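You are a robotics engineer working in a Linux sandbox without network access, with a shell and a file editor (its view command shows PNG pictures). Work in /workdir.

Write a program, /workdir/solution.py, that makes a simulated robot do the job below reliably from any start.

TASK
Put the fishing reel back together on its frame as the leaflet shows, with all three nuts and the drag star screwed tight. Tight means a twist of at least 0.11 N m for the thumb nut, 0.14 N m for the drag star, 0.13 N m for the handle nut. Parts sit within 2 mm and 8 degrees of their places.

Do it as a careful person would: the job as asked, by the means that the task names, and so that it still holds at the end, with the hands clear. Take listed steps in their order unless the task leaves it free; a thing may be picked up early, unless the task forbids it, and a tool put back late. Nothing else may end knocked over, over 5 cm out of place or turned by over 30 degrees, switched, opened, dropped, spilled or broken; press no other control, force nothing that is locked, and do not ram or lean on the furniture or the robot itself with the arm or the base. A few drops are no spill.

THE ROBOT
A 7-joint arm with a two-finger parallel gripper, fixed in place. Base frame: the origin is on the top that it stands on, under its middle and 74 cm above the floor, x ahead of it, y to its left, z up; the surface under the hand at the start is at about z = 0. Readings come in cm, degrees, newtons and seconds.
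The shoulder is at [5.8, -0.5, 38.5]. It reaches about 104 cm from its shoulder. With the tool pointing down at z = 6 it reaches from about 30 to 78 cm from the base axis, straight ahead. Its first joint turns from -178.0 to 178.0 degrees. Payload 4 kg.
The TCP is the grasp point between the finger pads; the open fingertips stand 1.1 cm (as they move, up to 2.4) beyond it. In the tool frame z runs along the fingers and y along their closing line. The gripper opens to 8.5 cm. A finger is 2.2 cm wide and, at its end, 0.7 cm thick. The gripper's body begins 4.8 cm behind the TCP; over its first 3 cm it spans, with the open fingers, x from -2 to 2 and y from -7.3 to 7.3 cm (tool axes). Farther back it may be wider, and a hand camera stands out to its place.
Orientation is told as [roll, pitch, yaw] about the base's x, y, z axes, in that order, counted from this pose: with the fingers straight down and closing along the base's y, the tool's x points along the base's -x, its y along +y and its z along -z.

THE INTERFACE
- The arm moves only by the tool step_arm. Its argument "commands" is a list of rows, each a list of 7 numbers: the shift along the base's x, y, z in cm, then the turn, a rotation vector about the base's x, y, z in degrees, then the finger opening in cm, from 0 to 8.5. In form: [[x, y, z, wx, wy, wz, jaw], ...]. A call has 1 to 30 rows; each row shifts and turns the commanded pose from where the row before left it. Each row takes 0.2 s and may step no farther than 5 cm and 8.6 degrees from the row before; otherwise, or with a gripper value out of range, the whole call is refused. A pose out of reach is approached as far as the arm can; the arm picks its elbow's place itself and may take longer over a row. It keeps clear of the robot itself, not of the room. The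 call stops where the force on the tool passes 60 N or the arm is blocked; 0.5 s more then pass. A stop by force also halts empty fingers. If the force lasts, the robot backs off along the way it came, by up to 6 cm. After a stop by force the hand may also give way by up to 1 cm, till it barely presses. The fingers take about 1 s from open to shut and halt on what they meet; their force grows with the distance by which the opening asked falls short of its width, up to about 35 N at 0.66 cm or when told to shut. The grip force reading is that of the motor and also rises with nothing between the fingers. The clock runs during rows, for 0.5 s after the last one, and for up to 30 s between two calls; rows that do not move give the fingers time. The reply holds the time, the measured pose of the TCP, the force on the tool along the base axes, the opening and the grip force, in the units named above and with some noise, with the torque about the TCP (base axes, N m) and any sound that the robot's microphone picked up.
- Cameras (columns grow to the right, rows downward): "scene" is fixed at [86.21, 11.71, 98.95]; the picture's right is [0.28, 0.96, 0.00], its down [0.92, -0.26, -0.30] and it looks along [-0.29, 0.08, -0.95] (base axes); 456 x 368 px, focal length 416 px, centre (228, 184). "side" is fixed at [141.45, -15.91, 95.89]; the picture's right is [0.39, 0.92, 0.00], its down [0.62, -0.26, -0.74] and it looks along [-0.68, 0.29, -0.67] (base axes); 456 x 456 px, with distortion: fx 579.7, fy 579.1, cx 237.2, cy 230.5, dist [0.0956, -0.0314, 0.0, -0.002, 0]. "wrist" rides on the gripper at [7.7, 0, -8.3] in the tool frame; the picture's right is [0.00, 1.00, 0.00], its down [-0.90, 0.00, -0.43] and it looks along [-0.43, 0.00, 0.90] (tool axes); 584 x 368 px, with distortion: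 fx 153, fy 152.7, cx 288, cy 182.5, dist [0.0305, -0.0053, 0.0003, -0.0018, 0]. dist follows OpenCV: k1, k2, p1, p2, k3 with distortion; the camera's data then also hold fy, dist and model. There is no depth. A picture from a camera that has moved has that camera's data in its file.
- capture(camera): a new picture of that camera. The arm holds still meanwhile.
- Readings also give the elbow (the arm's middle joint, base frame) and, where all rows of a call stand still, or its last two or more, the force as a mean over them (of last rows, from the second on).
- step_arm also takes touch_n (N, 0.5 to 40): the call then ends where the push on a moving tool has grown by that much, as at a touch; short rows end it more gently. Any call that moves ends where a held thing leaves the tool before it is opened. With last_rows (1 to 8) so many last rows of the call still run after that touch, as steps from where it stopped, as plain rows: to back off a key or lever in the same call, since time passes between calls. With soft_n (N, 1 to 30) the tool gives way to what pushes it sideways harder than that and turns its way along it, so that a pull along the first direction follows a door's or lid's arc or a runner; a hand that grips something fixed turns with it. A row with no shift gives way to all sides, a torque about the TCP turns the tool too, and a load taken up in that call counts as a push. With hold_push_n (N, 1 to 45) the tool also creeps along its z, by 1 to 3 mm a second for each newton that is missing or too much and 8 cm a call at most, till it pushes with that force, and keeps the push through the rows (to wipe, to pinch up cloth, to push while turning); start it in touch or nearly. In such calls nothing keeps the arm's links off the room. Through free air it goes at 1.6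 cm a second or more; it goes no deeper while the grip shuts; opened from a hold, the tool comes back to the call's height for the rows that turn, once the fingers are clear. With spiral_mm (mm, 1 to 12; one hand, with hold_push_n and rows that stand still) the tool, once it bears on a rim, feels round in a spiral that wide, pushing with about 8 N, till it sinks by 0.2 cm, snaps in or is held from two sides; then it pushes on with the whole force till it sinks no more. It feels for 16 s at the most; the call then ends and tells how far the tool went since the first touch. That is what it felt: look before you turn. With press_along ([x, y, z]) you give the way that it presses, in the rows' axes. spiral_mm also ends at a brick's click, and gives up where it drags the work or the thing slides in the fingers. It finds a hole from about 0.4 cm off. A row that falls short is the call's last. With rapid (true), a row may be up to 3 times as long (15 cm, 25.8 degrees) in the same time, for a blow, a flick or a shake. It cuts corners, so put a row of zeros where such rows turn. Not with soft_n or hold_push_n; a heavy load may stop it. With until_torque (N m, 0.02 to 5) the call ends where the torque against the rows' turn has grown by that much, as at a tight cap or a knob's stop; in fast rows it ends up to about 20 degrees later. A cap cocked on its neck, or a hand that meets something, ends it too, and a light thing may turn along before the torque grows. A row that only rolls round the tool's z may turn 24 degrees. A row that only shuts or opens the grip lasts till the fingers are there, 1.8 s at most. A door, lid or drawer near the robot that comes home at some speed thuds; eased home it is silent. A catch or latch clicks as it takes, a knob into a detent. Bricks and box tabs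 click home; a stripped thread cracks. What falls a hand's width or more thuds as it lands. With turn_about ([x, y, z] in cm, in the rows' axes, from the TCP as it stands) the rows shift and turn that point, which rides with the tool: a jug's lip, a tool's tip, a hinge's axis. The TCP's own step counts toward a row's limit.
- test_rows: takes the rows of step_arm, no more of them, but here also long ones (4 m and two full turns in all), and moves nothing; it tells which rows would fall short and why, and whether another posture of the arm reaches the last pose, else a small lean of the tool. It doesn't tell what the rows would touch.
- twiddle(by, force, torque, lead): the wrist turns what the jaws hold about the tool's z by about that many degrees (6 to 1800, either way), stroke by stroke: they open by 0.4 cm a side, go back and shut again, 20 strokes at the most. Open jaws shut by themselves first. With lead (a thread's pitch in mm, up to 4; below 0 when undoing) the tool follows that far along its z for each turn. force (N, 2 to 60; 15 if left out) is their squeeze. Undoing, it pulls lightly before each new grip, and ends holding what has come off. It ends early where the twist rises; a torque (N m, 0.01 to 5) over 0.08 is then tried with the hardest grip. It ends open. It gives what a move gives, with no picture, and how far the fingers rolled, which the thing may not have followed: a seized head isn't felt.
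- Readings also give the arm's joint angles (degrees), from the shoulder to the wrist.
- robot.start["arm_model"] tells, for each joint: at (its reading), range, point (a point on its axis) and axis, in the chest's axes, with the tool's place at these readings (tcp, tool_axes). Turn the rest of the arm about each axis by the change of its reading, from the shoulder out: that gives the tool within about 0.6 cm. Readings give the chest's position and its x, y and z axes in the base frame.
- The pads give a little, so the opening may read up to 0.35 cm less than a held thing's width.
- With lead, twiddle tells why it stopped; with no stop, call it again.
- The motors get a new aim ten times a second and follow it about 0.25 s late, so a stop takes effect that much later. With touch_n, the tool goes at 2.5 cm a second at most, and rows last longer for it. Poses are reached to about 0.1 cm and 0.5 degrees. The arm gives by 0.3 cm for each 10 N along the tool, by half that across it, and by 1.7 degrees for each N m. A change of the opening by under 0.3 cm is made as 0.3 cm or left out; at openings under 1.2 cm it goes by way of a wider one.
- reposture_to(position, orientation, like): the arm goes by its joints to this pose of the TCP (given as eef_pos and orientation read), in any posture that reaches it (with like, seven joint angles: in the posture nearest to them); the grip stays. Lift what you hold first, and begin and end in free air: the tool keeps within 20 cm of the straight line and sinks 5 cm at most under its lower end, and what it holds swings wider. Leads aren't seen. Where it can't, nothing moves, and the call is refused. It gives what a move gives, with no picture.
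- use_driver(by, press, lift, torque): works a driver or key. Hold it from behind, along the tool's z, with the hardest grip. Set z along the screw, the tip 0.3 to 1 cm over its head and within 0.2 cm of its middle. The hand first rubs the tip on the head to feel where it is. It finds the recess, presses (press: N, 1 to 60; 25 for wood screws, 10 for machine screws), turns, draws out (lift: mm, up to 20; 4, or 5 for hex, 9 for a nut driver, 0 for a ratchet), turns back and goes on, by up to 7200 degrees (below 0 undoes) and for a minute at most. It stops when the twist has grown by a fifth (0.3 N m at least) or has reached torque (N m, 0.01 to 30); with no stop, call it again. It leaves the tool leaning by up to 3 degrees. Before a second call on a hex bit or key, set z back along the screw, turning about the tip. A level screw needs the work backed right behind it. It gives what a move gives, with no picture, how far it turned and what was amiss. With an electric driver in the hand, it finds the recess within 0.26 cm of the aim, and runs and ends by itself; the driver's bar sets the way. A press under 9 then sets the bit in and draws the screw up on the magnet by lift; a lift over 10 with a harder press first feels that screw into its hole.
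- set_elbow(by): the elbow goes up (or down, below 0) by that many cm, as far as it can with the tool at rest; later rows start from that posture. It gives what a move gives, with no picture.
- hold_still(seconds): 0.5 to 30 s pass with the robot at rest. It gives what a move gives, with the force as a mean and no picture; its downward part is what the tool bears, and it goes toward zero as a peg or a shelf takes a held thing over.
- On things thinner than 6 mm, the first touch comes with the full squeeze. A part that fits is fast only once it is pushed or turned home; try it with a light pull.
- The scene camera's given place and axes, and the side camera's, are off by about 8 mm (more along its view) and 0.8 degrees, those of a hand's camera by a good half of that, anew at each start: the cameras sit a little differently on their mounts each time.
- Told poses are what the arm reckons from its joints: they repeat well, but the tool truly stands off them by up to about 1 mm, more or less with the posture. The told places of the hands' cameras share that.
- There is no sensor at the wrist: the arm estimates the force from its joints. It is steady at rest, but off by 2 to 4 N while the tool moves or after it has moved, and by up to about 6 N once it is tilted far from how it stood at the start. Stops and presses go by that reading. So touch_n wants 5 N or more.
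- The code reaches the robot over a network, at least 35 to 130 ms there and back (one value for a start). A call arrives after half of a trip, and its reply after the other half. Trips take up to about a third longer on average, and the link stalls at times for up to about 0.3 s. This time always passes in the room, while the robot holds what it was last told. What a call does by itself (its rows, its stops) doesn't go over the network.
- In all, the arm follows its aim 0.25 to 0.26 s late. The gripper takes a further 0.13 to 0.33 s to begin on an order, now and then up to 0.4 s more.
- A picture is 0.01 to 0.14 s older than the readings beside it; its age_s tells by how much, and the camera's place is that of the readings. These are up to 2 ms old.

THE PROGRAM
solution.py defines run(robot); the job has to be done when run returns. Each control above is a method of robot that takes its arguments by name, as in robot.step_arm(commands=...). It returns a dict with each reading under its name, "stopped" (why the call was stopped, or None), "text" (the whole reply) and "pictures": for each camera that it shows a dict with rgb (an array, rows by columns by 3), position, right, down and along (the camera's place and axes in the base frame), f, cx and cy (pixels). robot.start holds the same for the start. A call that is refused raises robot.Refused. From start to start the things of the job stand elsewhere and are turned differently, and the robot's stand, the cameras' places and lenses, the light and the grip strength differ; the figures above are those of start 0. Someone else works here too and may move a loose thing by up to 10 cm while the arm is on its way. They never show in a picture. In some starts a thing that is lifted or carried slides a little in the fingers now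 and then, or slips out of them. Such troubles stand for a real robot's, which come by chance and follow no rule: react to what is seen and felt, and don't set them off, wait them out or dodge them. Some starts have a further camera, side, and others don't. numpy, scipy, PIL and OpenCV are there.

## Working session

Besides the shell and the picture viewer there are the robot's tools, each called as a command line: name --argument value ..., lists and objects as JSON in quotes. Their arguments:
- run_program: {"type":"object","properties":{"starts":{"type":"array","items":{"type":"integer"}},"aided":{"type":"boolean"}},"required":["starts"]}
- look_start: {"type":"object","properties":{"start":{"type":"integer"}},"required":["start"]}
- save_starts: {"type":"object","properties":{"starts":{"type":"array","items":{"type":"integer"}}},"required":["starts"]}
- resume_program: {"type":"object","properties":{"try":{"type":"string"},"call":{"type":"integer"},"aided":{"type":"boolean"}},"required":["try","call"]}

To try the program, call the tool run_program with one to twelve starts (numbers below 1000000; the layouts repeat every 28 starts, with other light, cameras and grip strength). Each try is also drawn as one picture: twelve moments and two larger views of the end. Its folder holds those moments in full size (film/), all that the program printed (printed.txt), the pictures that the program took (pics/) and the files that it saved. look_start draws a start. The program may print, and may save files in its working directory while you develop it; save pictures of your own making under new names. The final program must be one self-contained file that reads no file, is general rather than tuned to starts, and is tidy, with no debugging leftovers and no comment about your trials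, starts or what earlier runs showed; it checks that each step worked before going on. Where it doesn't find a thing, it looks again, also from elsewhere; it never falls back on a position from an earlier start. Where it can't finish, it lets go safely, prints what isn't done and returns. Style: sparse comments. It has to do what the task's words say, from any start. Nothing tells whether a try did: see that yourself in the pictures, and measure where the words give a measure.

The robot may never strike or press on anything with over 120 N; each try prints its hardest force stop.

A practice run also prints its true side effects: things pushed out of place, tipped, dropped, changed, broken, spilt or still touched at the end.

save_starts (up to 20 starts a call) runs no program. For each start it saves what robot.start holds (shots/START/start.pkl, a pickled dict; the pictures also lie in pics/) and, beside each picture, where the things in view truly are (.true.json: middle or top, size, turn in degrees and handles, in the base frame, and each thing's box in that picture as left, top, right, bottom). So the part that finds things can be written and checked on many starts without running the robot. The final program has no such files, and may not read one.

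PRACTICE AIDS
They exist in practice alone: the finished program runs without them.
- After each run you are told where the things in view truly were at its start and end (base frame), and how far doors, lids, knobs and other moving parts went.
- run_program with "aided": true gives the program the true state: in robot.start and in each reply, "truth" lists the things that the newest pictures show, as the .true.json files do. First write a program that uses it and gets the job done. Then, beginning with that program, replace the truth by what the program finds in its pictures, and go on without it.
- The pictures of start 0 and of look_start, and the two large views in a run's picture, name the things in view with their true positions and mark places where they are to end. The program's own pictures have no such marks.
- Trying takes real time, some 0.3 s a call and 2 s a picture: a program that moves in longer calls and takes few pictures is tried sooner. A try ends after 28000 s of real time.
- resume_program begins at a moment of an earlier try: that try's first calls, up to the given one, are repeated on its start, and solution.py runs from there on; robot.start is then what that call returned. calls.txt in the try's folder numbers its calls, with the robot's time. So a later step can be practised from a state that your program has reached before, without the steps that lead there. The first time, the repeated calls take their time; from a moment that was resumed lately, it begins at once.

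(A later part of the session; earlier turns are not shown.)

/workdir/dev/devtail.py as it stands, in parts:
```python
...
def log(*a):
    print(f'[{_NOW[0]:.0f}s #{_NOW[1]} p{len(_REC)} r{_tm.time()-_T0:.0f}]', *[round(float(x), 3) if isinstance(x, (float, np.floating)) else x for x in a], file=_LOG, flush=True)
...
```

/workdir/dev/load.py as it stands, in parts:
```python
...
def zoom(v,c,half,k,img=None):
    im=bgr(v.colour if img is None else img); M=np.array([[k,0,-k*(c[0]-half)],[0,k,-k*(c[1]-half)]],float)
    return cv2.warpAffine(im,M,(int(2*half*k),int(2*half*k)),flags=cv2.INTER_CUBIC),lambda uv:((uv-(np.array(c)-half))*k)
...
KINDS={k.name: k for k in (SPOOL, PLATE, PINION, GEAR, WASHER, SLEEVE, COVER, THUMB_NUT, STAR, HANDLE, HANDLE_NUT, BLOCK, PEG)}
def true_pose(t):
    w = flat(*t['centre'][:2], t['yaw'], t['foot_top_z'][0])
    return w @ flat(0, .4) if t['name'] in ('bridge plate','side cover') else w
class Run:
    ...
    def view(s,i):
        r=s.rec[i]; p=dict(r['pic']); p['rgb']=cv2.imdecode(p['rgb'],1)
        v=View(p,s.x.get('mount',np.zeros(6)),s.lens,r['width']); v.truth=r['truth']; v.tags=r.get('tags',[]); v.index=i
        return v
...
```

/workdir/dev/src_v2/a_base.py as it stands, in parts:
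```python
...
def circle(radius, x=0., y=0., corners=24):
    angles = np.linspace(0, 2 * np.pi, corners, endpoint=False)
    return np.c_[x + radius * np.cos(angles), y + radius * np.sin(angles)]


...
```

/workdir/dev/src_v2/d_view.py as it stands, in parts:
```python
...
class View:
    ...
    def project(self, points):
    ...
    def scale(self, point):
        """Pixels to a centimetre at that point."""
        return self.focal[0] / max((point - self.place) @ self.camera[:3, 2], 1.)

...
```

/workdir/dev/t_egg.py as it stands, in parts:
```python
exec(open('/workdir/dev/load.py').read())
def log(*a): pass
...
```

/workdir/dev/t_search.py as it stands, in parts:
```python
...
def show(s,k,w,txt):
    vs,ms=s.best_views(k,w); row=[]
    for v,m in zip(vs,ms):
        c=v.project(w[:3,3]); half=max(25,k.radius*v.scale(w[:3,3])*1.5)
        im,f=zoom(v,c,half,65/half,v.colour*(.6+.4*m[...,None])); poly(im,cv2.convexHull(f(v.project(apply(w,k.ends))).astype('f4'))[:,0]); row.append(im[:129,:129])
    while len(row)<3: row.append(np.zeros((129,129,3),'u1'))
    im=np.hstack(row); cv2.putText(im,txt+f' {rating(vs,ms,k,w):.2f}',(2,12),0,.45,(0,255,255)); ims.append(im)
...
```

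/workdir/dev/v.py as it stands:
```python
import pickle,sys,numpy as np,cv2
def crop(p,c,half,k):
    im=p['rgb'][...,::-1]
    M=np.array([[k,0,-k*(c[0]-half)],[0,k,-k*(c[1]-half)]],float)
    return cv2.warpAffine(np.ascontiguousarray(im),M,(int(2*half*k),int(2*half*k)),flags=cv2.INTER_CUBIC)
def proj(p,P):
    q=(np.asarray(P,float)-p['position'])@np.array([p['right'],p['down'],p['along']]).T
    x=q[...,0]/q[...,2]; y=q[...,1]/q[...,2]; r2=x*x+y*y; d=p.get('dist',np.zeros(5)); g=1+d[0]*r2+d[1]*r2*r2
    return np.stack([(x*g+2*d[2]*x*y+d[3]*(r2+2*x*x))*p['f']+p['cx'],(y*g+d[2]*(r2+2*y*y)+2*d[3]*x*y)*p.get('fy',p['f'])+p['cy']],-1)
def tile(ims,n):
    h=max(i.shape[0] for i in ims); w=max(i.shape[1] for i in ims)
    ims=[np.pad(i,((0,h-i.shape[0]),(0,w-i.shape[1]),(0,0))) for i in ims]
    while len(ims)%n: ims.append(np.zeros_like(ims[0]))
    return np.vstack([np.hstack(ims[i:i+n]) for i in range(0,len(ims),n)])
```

```bash
cd /workdir; cat > dev/show.sh <<'E'
#!/bin/bash
# show.sh RUN NAME NTH [LINES]
awk -v n="$3" -v pat="] DROP $2" 'index($0,pat){c++; if(c==n)f=1} f{print} f&&/\] RESULT/{exit}' /workdir/runs/$1/log.txt | grep -v "   \. " | sed -E 's/ r[0-9]+\]/]/; s/^\[[0-9]+s /[/; s/(thumb|drag|main|paddle|side|bridge|line) //g; s/ +/ /g' | cut -c1-130 | head -${4:-14}
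E
chmod +x dev/show.sh; dev/show.sh 018_start9 "main gear" 1 9; echo; dev/show.sh 018_start2 "drag sleeve" 1 24; echo; dev/show.sh 018_start12 "thumb nut" 2 7; echo; dev/show.sh 018_start13 "thumb nut" 1 16; echo;  dev/show.sh 018_start16 "thumb nut" 1 7; echo; dev/show.sh 018_start7 "thumb nut" 1 16; echo; dev/show.sh 018_start9 "paddle" 1 22
```

```text
[#358 p103] DROP gear share 0.857 from [-0. -2.6 19.28] at [ -1.78 -16.4 0.5 ] z 0.5 tilt 180 away 13.92 intact False
[#366 p106] likeliest [ 0. -3940.73 -4103.94 -4383.33 -4624.83 -4947.15 -5083.77 -5261.41 -5500.55 -5921.58 -6850.39 -8049.16 -910
[#366 p106] SLIP gear [47.56 13.01 15.6 ]
[#366 p106] SEEK gear [47.56 13.01 0. ]
[#384 p115] found gear [67.9 0.35 0. ] 0.0 1.0 0.478
[#389 p117] confirm gear [67.92 0.28 0. ] moved 0.074 up 1.0 score 0.661 2 (0,)
[#389 p117] confirm cover [71.16 5.18 0. ] moved 1.393 up 1.0 score 0.227 1 
[#389 p117] grasp gear direct True tilt 0.0 0.0 opening 4.55 of 63 r 61.911
[#392 p118] confirm gear [67.95 0.31 0. ] moved 0.047 up 1.0 score 0.646 2 

[#244 p78] DROP sleeve share 0.8 from [ 0.92 -1.81 22.87] at [11.95 -1.95 1. ] z 1.0 tilt 105 away 11.031 intact False
[#251 p81] likeliest [ 0. -673.43 -667.23 -810.61 -983.19 -1196.13 -1569.8 -1944.02 -2615.14 -3508.66 -4612.03 -6015.72 -7691.73]
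[#251 p81] SLIP sleeve [33.34 33.45 16.88]
[#251 p81] SEEK sleeve [33.34 33.45 0. ]
[#269 p90] found sleeve [55.78 31.29 1.44] 113.861 -0.292 0.569
[#274 p92] confirm sleeve [55.65 31.37 1.44] moved 0.157 up -0.292 score 0.536 2 (0, 107)
[#274 p92] confirm nut [54. 32.29 0. ] moved 0.059 up 1.0 score 0.358 1 
[#274 p92] grasp sleeve direct False tilt 90.0 17.0 opening 2.39 of 20 r 59.492
[#277 p93] confirm sleeve [55.7 31.3 1.44] moved 0.083 up -0.292 score 0.565 2 
[#283 p94] gripped sleeve 1.33 0.141
[#284 p94] STAGE sleeve [56.94 21.93 0. ] -0.292
[#285 p94] SLIP sleeve [57.86 32.32 5.17]
[#285 p94] SEEK sleeve [57.86 32.32 0. ]
[#292 p97] found sleeve [55.71 30.79 1.44] 107.965 -0.292 0.568
[#296 p99] confirm sleeve [55.64 30.91 1.44] moved 0.136 up -0.292 score 0.505 2 (0, 107)
[#296 p99] confirm nut [53.98 32.3 0. ] moved 0.016 up 1.0 score 0.43 1 
[#296 p99] grasp sleeve direct False tilt 90.0 17.0 opening 2.39 of 30 r 59.216
[#299 p100] confirm sleeve [55.68 30.84 1.44] moved 0.082 up -0.292 score 0.532 2 
[#306 p101] gripped sleeve 1.33 0.15
[#307 p101] STAGE sleeve [56.94 21.93 0. ] -0.292
[#318 p103] confirm sleeve [56.2 21.7 1.44] moved 0.031 up -0.292 score 0.571 2 (0, 107)
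[#318 p103] grasp sleeve direct False tilt 90.0 22.589 opening 2.39 of 40 r 55.458
[#321 p104] confirm sleeve [56.3 21.56 1.44] moved 0.17 up -0.292 score 0.596 2 
[#328 p105] gripped sleeve 0.95 0.991

[#539 p190] DROP nut share 0.036 from [38. -9.72 8.83] at [ 42.95 -14.93 0.9 ] z 0.9 tilt 90 away 7.186 intact False
[#539 p190] SLIP nut [82.94 19.39 8.82]
[#539 p190] SEEK nut [82.94 19.39 0. ]
[#546 p193] found nut [87.65 15.07 0.9 ] 15.934 0.0 0.708
[#552 p196] confirm nut [87.64 15.01 0.9 ] moved 0.065 up 0.0 score 0.656 3 (0, 48, 90, 180)
[#552 p196] TROUBLE there is no way to take hold of the nut
[#558 p199] confirm nut [87.66 15.03 0.9 ] moved 0.028 up 0.0 score 0.64 3 (0, 48, 90, 180)

[#537 p157] DROP nut share 0.846 from [-3.52 0.67 16.81] at [ 5.02 -18.61 1. ] z 1.0 tilt 101 away 21.085 intact False
[#544 p160] likeliest [ 0. -1074.63 -1238.39 -1476.09]
[#544 p160] SLIP nut [24.61 34.79 18.49]
[#544 p160] SEEK nut [24.61 34.79 0. ]
[#550 p163] found nut [34.14 27.99 0.4 ] 31.765 0.669 0.404
[#556 p166] confirm nut [33.91 28.19 0.4 ] moved 0.304 up 0.669 score 0.404 3 (0, 48, 90, 180)
[#556 p166] confirm handle nut [32.88 26.54 0. ] moved 0.047 up 1.0 score 0.644 1 
[#556 p166] TROUBLE there is no way to take hold of the nut
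[#562 p169] confirm nut [33.66 28.28 0.4 ] moved 0.266 up 0.669 score 0.338 3 (0, 48, 90, 180)
[#562 p169] confirm handle nut [32.87 26.51 0. ] moved 0.029 up 1.0 score 0.623 1 
[#562 p169] TROUBLE there is no way to take hold of the nut
[#568 p172] confirm nut [33.48 28.62 0.4 ] moved 0.383 up 0.669 score 0.253 3 (0, 48, 90, 180)
[#568 p172] confirm handle nut [32.88 26.5 0. ] moved 0.012 up 1.0 score 0.627 1 
[#568 p172] TROUBLE there is no way to take hold of the nut
[#574 p175] confirm nut [33.26 27.71 0.4 ] moved 0.929 up 0.669 score 0.106 3 (0, 48, 90, 180)
[#574 p175] SEEK nut [33.64 28.1 0. ]

[#422 p114] DROP nut share 0.467 from [-3.98 1.29 23.73] at [-14.76 -1.96 0.9 ] z 0.9 tilt 90 away 11.261 intact False
[#429 p117] likeliest [ 0. -346.05 -479.74 -588.05]
[#429 p117] SLIP nut [34.74 36.54 18.49]
[#429 p117] SEEK nut [34.74 36.54 0. ]
[#435 p120] found nut [36.06 32.36 0.9 ] -57.718 0.0 0.722
[#441 p123] confirm nut [35.99 32.33 0.9 ] moved 0.073 up 0.0 score 0.702 3 (0, 48, 90, 180)
[#441 p123] grasp nut direct False tilt 45.0 46.92 opening 2.84 of 25 r 43.397

[#505 p155] DROP nut share 0.273 from [-7.47 2.03 14.06] at [-23.28 -4.72 0.9 ] z 0.9 tilt 90 away 17.185 intact False
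[#513 p158] likeliest [ 0. -257.11 -363.32 -510.07]
[#513 p158] SLIP nut [24.54 34.74 18.51]
[#513 p158] SEEK nut [24.54 34.74 0. ]
[#519 p161] found nut [17.07 29.49 0.9 ] -32.392 0.0 0.729
[#523 p163] confirm nut [17.2 29.47 0.9 ] moved 0.129 up 0.0 score 0.72 2 (0, 48, 90, 180)
[#523 p163] grasp nut direct False tilt 90.0 15.0 opening 2.84 of 178 r 30.809
[#526 p164] confirm nut [17.1 29.54 0.9 ] moved 0.118 up 0.0 score 0.675 2 
[#532 p165] gripped nut 1.63 0.239
[#533 p165] SLIP nut [17.04 28.23 4.21]
[#533 p165] SEEK nut [17.04 28.23 0. ]
[#540 p168] found nut [17.09 29.54 0.9 ] -34.125 0.0 0.725
[#544 p170] confirm nut [17.14 29.54 0.9 ] moved 0.051 up 0.0 score 0.732 2 (0, 48, 90, 180)
[#544 p170] grasp nut direct False tilt 90.0 15.0 opening 2.84 of 177 r 30.862
[#547 p171] confirm nut [17.07 29.6 0.9 ] moved 0.092 up 0.0 score 0.692 2 
[#554 p172] gripped nut 1.73 0.206

[#868 p255] DROP handle share 0.0 from [31.2 -1.5 10.45] at [33.33 1.35 0.9 ] z 0.9 tilt 88 away 3.558 intact False
[#868 p255] SLIP handle [80.52 34.38 10.43]
[#868 p255] SEEK handle [80.52 34.38 0. ]
[#875 p258] found handle [78.95 39.32 0.9 ] 35.719 0.0 0.372
[#881 p261] confirm handle [78.96 39.3 0.9 ] moved 0.017 up 0.0 score 0.354 3 (0, 90)
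[#881 p261] grasp handle direct False tilt 75.0 21.091 opening 2.9 of 40 r 82.984
[#884 p262] confirm handle [78.91 39.28 0.9 ] moved 0.057 up 0.0 score 0.256 2 
[#891 p262] TROUBLE the grip missed the handle
[#897 p265] confirm handle [79.09 39.42 0.9 ] moved 0.234 up 0.0 score 0.357 3 (0, 90)
[#897 p265] grasp handle direct False tilt 75.0 21.091 opening 2.9 of 32 r 83.156
[#900 p266] confirm handle [79.05 39.43 0.9 ] moved 0.044 up 0.0 score 0.257 2 
[#904 p266] TROUBLE the grip missed the handle
[#910 p269] confirm handle [79.42 39.78 0.9 ] moved 0.511 up 0.0 score 0.36 3 (0, 90)
[#910 p269] grasp handle direct False tilt 90.0 15.0 opening 2.9 of 20 r 83.618
[#913 p270] confirm handle [79.39 39.75 0.9 ] moved 0.042 up 0.0 score 0.324 2 
[#920 p271] gripped handle 1.83 0.29
[#921 p271] STAGE handle [ 45.43 -25.66 0. ] 0.0
[#925 p271] SLIP handle [ 40.68 -25.34 4.19]
[#925 p271] SEEK handle [ 40.68 -25.34 0. ]
[#931 p273] found handle [ 45.57 -25.14 0.9 ] -12.063 0.0 0.381
[#937 p276] confirm handle [ 45.64 -25.11 0.9 ] moved 0.079 up 0.0 score 0.387 3 (0, 90)
[#937 p276] grasp handle direct False tilt 52.0 38.0 opening 2.9 of 24 r 47.232
```

```bash
cd /workdir; cat > dev/t_odd.py <<'E'
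exec(open('/workdir/dev/load.py').read())
ims=[]
for p in sorted(glob.glob('/workdir/runs/018_start*/rec.pkl')):
    r=Run(p.split('/')[-2])
    for d in r.x['drops']:
        if 'close' in d and d['last']>d['close']:
            v=r.view(d['close']+min(1,d['last']-d['close']-1)); ts=[t for t in v.truth or [] if t['name']==d['name']]
            if not ts: continue
            t=min(ts,key=lambda t:np.linalg.norm(v.project(t['centre'])-v.centre)); c=np.array(t['centre'])
            if c[2]<1.2 and d['name']!='side cover': continue
            half=max(30,int(v.scale(c)*(KINDS[d['name']].radius+2.5))); im,f=zoom(v,v.project(c),half,100/half)
            cv2.circle(im,(100,100),3,(0,255,0),1); cv2.putText(im,f"{r.path[9:]} {d['name'][-6:]} z{c[2]} t{t['tilt']}",(2,12),0,.42,(255,255,255),1); ims.append(cv2.resize(im,(200,200)))
print(len(ims)); ims+= [0*ims[0]]*(-len(ims)%6)
cv2.imwrite('/workdir/pics/m.png',np.vstack([np.hstack(ims[i:i+6]) for i in range(0,len(ims),6)]))
E
rm -f pics/m.png; python dev/t_odd.py
```

```text
22
```

View /workdir/pics/m.png

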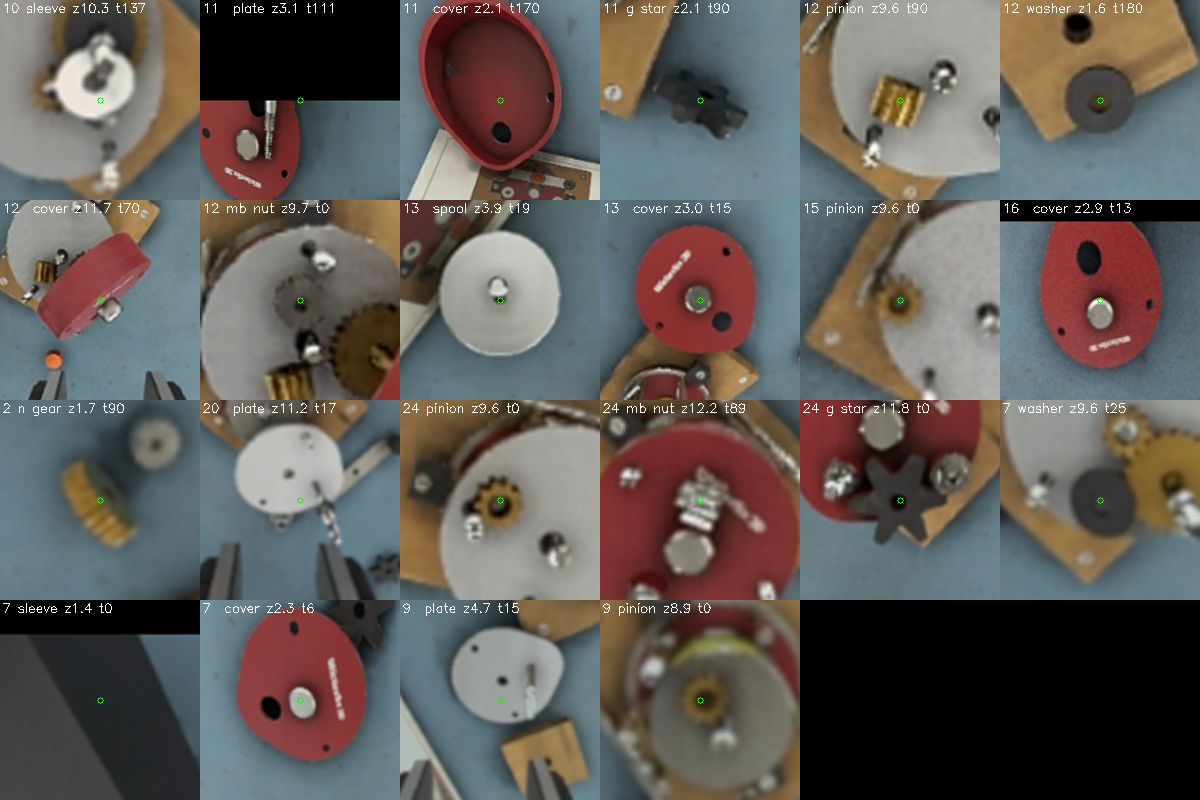

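```bash
cd /workdir; ls; ls src dev; wc -l src/*.py; cat src/a_base.py src/b_parts.py
```

```text
__pycache__
dev
pics
runs
shots
solution.py
src
start0
dev:
__pycache__
ba1.py
build.sh
devtail.py
ed.py
exp_asm.py
frames.pkl
g1.py
g2.py
layouts.pkl
leaf.py
leans.pkl
load.py
m19.npy
m_data.py
m_drop.py
m_ease.py
m_main.py
m_settle.py
reproj.pkl
show.sh
slides.pkl
src_v1
src_v2
stat1.py
t_bias.py
t_crop.py
t_dims.py
t_drops.py
t_egg.py
t_fallen.py
t_hand.py
t_lean0.py
t_lean1.py
t_lp.py
t_lying.py
t_nut.py
t_odd.py
t_plan.py
t_plate.py
t_plate2.py
t_reproj.py
t_res.py
t_search.py
t_shaft.py
t_show.py
t_slide.py
t_slide2.py
t_slips.py
t_tr.py
t_truth.py
t_yaw.py
t_yaw2.py
v.py
vis.py
xlib.py
yaw2.pkl

src:
a_base.py
b_parts.py
c_arm.py
d_view.py
e_fit.py
f_search.py
g_bench.py
h_job.py
  121 src/a_base.py
  172 src/b_parts.py
  269 src/c_arm.py
   89 src/d_view.py
  159 src/e_fit.py
  215 src/f_search.py
  195 src/g_bench.py
  313 src/h_job.py
 1533 total
"""Reassembles the fishing reel. Lengths are in cm and angles in degrees; poses are 4x4 matrices."""
import itertools
import re
from contextlib import suppress
from dataclasses import dataclass, replace

import cv2
import numpy as np
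from scipy.optimize import least_squares
from scipy.spatial.transform import Rotation

UP = np.array([0., 0., 1.])
TOOL_DOWN = np.diag([-1., 1., -1.])


class Trouble(Exception):
    """A step did not work out, and may be tried again."""


class Slip(Trouble):
    """What the hand held has left it."""


class Impasse(Exception):
    """The job cannot be finished."""


# ---------------------------------------------------------------- geometry

def spin(vector):
    return cv2.Rodrigues(np.radians(np.asarray(vector, float)))[0]


def spin_of(axes):
    return Rotation.from_matrix(axes).as_rotvec(degrees=True)


def rz(angle):
    return spin([0, 0, angle])


def ry(angle):
    return spin([0, angle, 0])


def wrap(angle, period=360):
    return (angle + period / 2) % period - period / 2


def heading(vector):
    return np.degrees(np.arctan2(vector[1], vector[0]))


def pose(place=(0, 0, 0), axes=np.eye(3)):
    result = np.eye(4)
    result[:3, :3], result[:3, 3] = axes, place
    return result


def flat(x, y, yaw=0., z=0.):
    return pose((x, y, z), rz(yaw))


def shifted(where, by):
    return pose(by) @ where


def raised(where, by):
    return shifted(where, by * UP)


def apply(where, points):
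    return np.asarray(points, float) @ where[:3, :3].T + where[:3, 3]


def inverse(where):
    return pose(-where[:3, 3] @ where[:3, :3], where[:3, :3].T)


def apart(a, b):
    return np.linalg.norm(a[:2, 3] - b[:2, 3])


def distance(a, b):
    return np.linalg.norm(a[:3, 3] - b[:3, 3])


def upright(where):
    return where[2, 2] > .998


def slant(tool):
    """How far the fingers are from pointing straight down."""
    return np.degrees(np.arccos(np.clip(-tool[2, 2], -1, 1)))


def pointing(side, tilt=0.):
    """Tool axes with the camera toward the heading side and the fingers swung that way by tilt."""
    return rz(side + 180) @ ry(tilt) @ TOOL_DOWN


def bounds(points):
    return np.array([points.min(0), points.max(0)])


def circle(radius, x=0., y=0., corners=24):
    angles = np.linspace(0, 2 * np.pi, corners, endpoint=False)
    return np.c_[x + radius * np.cos(angles), y + radius * np.sin(angles)]


def rectangle(length, width, x=0., y=0.):
    return np.array([[1, 1], [-1, 1], [-1, -1], [1, -1]]) * [length / 2, width / 2] + [x, y]


def hull(*outlines):
    return cv2.convexHull(np.vstack(outlines).astype('f4'))[:, 0].astype(float)


def level(outline, z):
    return np.c_[outline, np.full(len(outline), z)]

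# ---------------------------------------------------------------- the things

# Colours are given as multiples of the table's colour.
TABLE = (1., 1., 1.)
PALE = (1.6, 1.3, 1.19)
STEEL = (1.33, 1.07, .94)
CHROME = (.95, .79, .69)
DARK = (.53, .43, .39)
BLACK = (.38, .32, .3)
HOLE = (.33, .29, .26)
BRASS = (1.5, .97, .42)
WOOD = (1.45, .92, .53)
RED = (1.1, .39, .35)
ORANGE = (1.9, .82, .42)
LINE = (1.25, 1.1, .33)
PAPER = (1.75, 1.4, 1.17)
METALS = STEEL, CHROME, BRASS


@dataclass
class Solid:
    """A convex prism; a hole is a solid of which only the ends show."""
    outline: np.ndarray
    bottom: float
    top: float
    colour: tuple
    hole: bool = False

    @property
    def ends(self):
        return np.vstack([level(self.outline, self.bottom), level(self.outline, self.top)])


def rod(radius, bottom, top, colour, x=0., y=0.):
    return Solid(circle(radius, x, y), bottom, top, colour)


def bore(radius, bottom, top, x=0., y=0.):
    return Solid(circle(radius, x, y, 16), bottom, top, HOLE, True)


@dataclass
class Grip:
    """Where the fingertips go in the part's axes, the headings that the hand may have there, how far it may tilt,
    and whether it comes from the part's underside."""
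    place: tuple
    width: float
    sides: tuple = range(0, 360, 15)
    steepest: float = 90.
    under: bool = False


@dataclass(eq=False)
class Kind:
    """A shape with the height of the face that shows from above. The first grip is the one to fit it with;
    symmetry is the turn after which it looks the same, and leans are the other ways in which it may rest."""
    name: str
    solids: list
    face: float
    grips: tuple = ()
    symmetry: int = 0
    leans: tuple = ()

    def __post_init__(self):
        self.cloud = np.vstack([surface_points(s) for s in self.solids if not s.hole])
        self.radius = np.hypot(self.cloud[:, 0], self.cloud[:, 1]).max()
        self.colours = list(dict.fromkeys(s.colour for s in self.solids))
        self.palette = np.array([TABLE] + [np.multiply(c, light) for c in self.colours for light in (1, .75)])
        self.ends = np.vstack([s.ends for s in self.solids])

    def middle(self, standing):
        return np.r_[bounds(self.ends).mean(0)[:2], self.face if standing else self.cloud[:, 2].mean()]

    def resting(self, lean):
        """The pose in which it rests on the ground with its middle over the origin."""
        axes = spin((lean, 0, 0))
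        return pose(-np.r_[(axes @ self.middle(lean < 45))[:2], (self.ends @ axes[2]).min()], axes)


def surface_points(solid):
    closed = np.vstack([solid.outline, solid.outline[:1]])
    run = np.r_[0, np.cumsum(np.linalg.norm(np.diff(closed, axis=0), axis=1))]
    spacing = .5 if run[-1] < 60 else 1.2
    stations = np.linspace(0, run[-1], max(8, int(run[-1] / spacing)), endpoint=False)
    rim = np.c_[np.interp(stations, run, closed[:, 0]), np.interp(stations, run, closed[:, 1])]
    heights = np.linspace(solid.bottom, solid.top, 2 + int((solid.top - solid.bottom) / (3 * spacing)))
    inner = (rim[::2] + rim.mean(0)) / 2
    return np.vstack([level(rim, z) for z in heights] + [level(inner, solid.top)])


STUDS = [(-3.55, .62), (3.55, .62)]
SHAFT = (0., -2.7)
SCREWS = [(x, y, 2.05) for x in (-6.8, 6.8) for y in (-4.5, 4.5)]
EGG = hull(circle(4.4, corners=48), circle(2.45, *SHAFT, corners=32))
LOBES = [hull(circle(.85, *at * .4, corners=12), circle(.36, *at * 1.92, corners=12)) for at in circle(1, corners=6)]

FRAME = Kind('frame', [
    Solid(rectangle(16, 11.4), 0, 2, WOOD), *[rod(.42, 2, 2.05, STEEL, x, y) for x, y, _ in SCREWS],
    rod(4.5, 2, 2.6, CHROME), rod(4.05, 2.6, 2.61, RED), rod(1.15, 2.6, 3.2, BRASS), bore(.45, 2.6, 3.2),
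    *[Solid(rectangle(1.7, 2, x), 2, 3.4, BLACK) for x in (-5.3, 5.3)],
    *[rod(.42, 3.4, 3.5, STEEL, x) for x in (-5.43, 5.43)],
    Solid(rectangle(2.5, .5, 0, 3.75), 4.4, 6.6, STEEL), Solid(rectangle(6.5, .4, 0, 4.65), 4.8, 6.2, STEEL),
    *[rod(.3, 2.6, 8.4, CHROME, x, y) for x, y in [(-1.25, 3.5), (1.25, 3.5), (-2.1, -3.05), (2.1, -3.05)]],
    *[rod(.4, 2.6, 8.4, CHROME, *at) for at in STUDS], *[rod(.22, 8.4, 13, STEEL, *at) for at in STUDS]],
    2.2, symmetry=180)
SPOOL = Kind('line spool', [
    rod(.4, 0, .9, CHROME), rod(2.87, .9, 1.1, STEEL), rod(2.6, 1.1, 5.5, LINE), rod(2.87, 5.5, 5.7, STEEL),
    rod(.4, 5.7, 8.1, CHROME)], 5.7, [Grip((0, 0, 6.15), .78)], leans=(19, 90))
PLATE = Kind('bridge plate', [
    Solid(EGG, 0, .5, PALE), bore(.42, 0, .5), *[bore(.28, 0, .5, *at) for at in STUDS],
    rod(.4, .5, 4.7, CHROME, *SHAFT), rod(.3, 4.7, 7.3, CHROME, *SHAFT)], .5, [Grip((*SHAFT, 1.2), .8)], 360)
PINION = Kind('pinion', [rod(.8, 0, 1.4, BRASS), bore(.42, 0, 1.4)], 1.4, [Grip((0, 0, .1), 1.52)], leans=(90,))
GEAR = Kind('main gear', [rod(1.8, 0, 1, BRASS), bore(.42, 0, 1)], 1., [Grip((0, 0, .1), 3.45)])
WASHER = Kind('drag washer', [rod(1.4, 0, .3, DARK), bore(.42, 0, .3)], .3, [Grip((0, 0, -.25), 2.8)])
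SLEEVE = Kind('drag sleeve', [rod(1.4, 0, .3, CHROME), rod(.65, .3, 2.8, STEEL), bore(.42, 0, 2.8)],
              .3, [Grip((0, 0, .7), 1.29)], leans=(107,))
COVER = Kind('side cover', [
    Solid(EGG, 0, 2.3, RED), bore(.75, 0, 2.3, *SHAFT), *[bore(.28, 0, 2.3, *at) for at in STUDS],
    rod(.93, 2.3, 3.6, STEEL)], 2.3, [Grip((0, 0, 2.55), 1.8)], 360)
THUMB_NUT = Kind('thumb nut', [rod(.45, 0, .4, STEEL), rod(.9, .4, 1.5, STEEL), bore(.24, 0, 1.5)], 1.5,
                 [Grip((0, 0, .1), 1.74), Grip((0, 0, 1.45), 1.74, under=True)], leans=(48, 90, 180))
STAR = Kind('drag star', [rod(1.3, 0, .8, DARK), *[Solid(lobe, 0, .8, DARK) for lobe in LOBES], bore(.38, 0, .8)], .8,
            [Grip((0, 0, .05), 4.18, range(0, 360, 60), 0), Grip((0, 0, .05), 4.5, range(30, 360, 60))], 60)
HANDLE = Kind('paddle handle', [
    Solid(hull(circle(.88, -4.75), circle(.88, 4.75)), 0, .45, STEEL), bore(.33, 0, .45),
    *[rod(.9, .45, 3, BLACK, x) for x in (-4.75, 4.75)]], .8,
    [Grip((0, 0, 0), 1.78, (0, 180)), Grip((-4.75, 0, .7), 1.8), Grip((4.75, 0, .7), 1.8)], 180, (90,))
HANDLE_NUT = Kind('handle nut', [rod(1.03, 0, 1.48, ORANGE), rod(.55, 1.48, 1.8, ORANGE), bore(.3, 0, 1)], 1.48,
                  [Grip((0, 0, .1), 2.07), Grip((0, 0, 1.45), 2.07, under=True)], leans=(90, 140, 180))
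BLOCK = Kind('spool block', [Solid(rectangle(7, 7), 0, 1.4, WOOD), bore(.5, 0, 1.4)], 1.4, symmetry=90)
PEG = Kind('washer peg', [Solid(rectangle(4, 4), 0, .8, WOOD), rod(.8, .8, 1.5, WOOD), rod(.35, 1.5, 2.1, WOOD)],
           .8, symmetry=90)
PEGGED = Kind('washer on its peg', PEG.solids + [rod(1.4, 1.5, 1.8, DARK)], .8, symmetry=90)
BLOCKED = Kind('spool in its block', BLOCK.solids[:1] + [replace(s, bottom=s.bottom + .5, top=s.top + .5)
                                                         for s in SPOOL.solids[1:]], 6.2, symmetry=90)
STACKS = {PEGGED: {PEG: 0, WASHER: 1.5}, BLOCKED: {BLOCK: 0, SPOOL: .5}}
SCREW = Kind('screw head', [rod(.42, -.05, 0, STEEL)], 0.)
BUSHING = Kind('bushing', [rod(1.15, -.6, 0, BRASS), bore(.45, -.6, 0)], 0.)
MARKS = [(SCREW, at) for at in SCREWS] + [(SCREW, (x, 0, 3.5)) for x in (-5.43, 5.43)] + [(BUSHING, (0, 0, 3.2))]


def sheet_points(across, up):
    """Points of the leaflet's sloping sheet, in its own axes."""
    across, up = np.broadcast_arrays(across, up)
    return np.stack([across, up * .47 - 9.65, up * .883], -1).reshape(-1, 3)


LEAFLET = Kind('leaflet', [Solid(rectangle(42, 19.3 - .73 * z, 0, .165 * z), z, z + 1.5, PAPER)
                           for z in np.arange(0, 26, 1.5)], 26.5)


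@dataclass
class Seat:
    """A part's place in the frame's axes, the heights of its foot where it first meets a rod and where it
    comes to rest unturned, and for a nut the twist that is tight in N m and the pitch in mm."""
    kind: Kind
    place: tuple
    entry: float
    rest: float = None
    tight: float = 0.
    lead: float = 0.

    def __post_init__(self):
        self.rest = self.rest or self.place[2]


SEATS = [
    Seat(SPOOL, (0, 0, 2.5), 13), Seat(PLATE, (0, 0, 8.4), 13), Seat(PINION, (0, 0, 8.9), 13),
    Seat(GEAR, (*SHAFT, 8.9), 15.7), Seat(WASHER, (*SHAFT, 9.9), 15.7), Seat(SLEEVE, (*SHAFT, 10.2), 15.7),
    Seat(COVER, (0, 0, 8.9), 15.7), *[Seat(THUMB_NUT, (*stud, 11.3), 13, 11.8, .11, .8) for stud in STUDS],
    Seat(STAR, (*SHAFT, 13), 15.7, 13.4, .14, 1.25), Seat(HANDLE, (*SHAFT, 13.9), 15.7),
    Seat(HANDLE_NUT, (*SHAFT, 14.4), 15.7, 15, .13, 1)]
```

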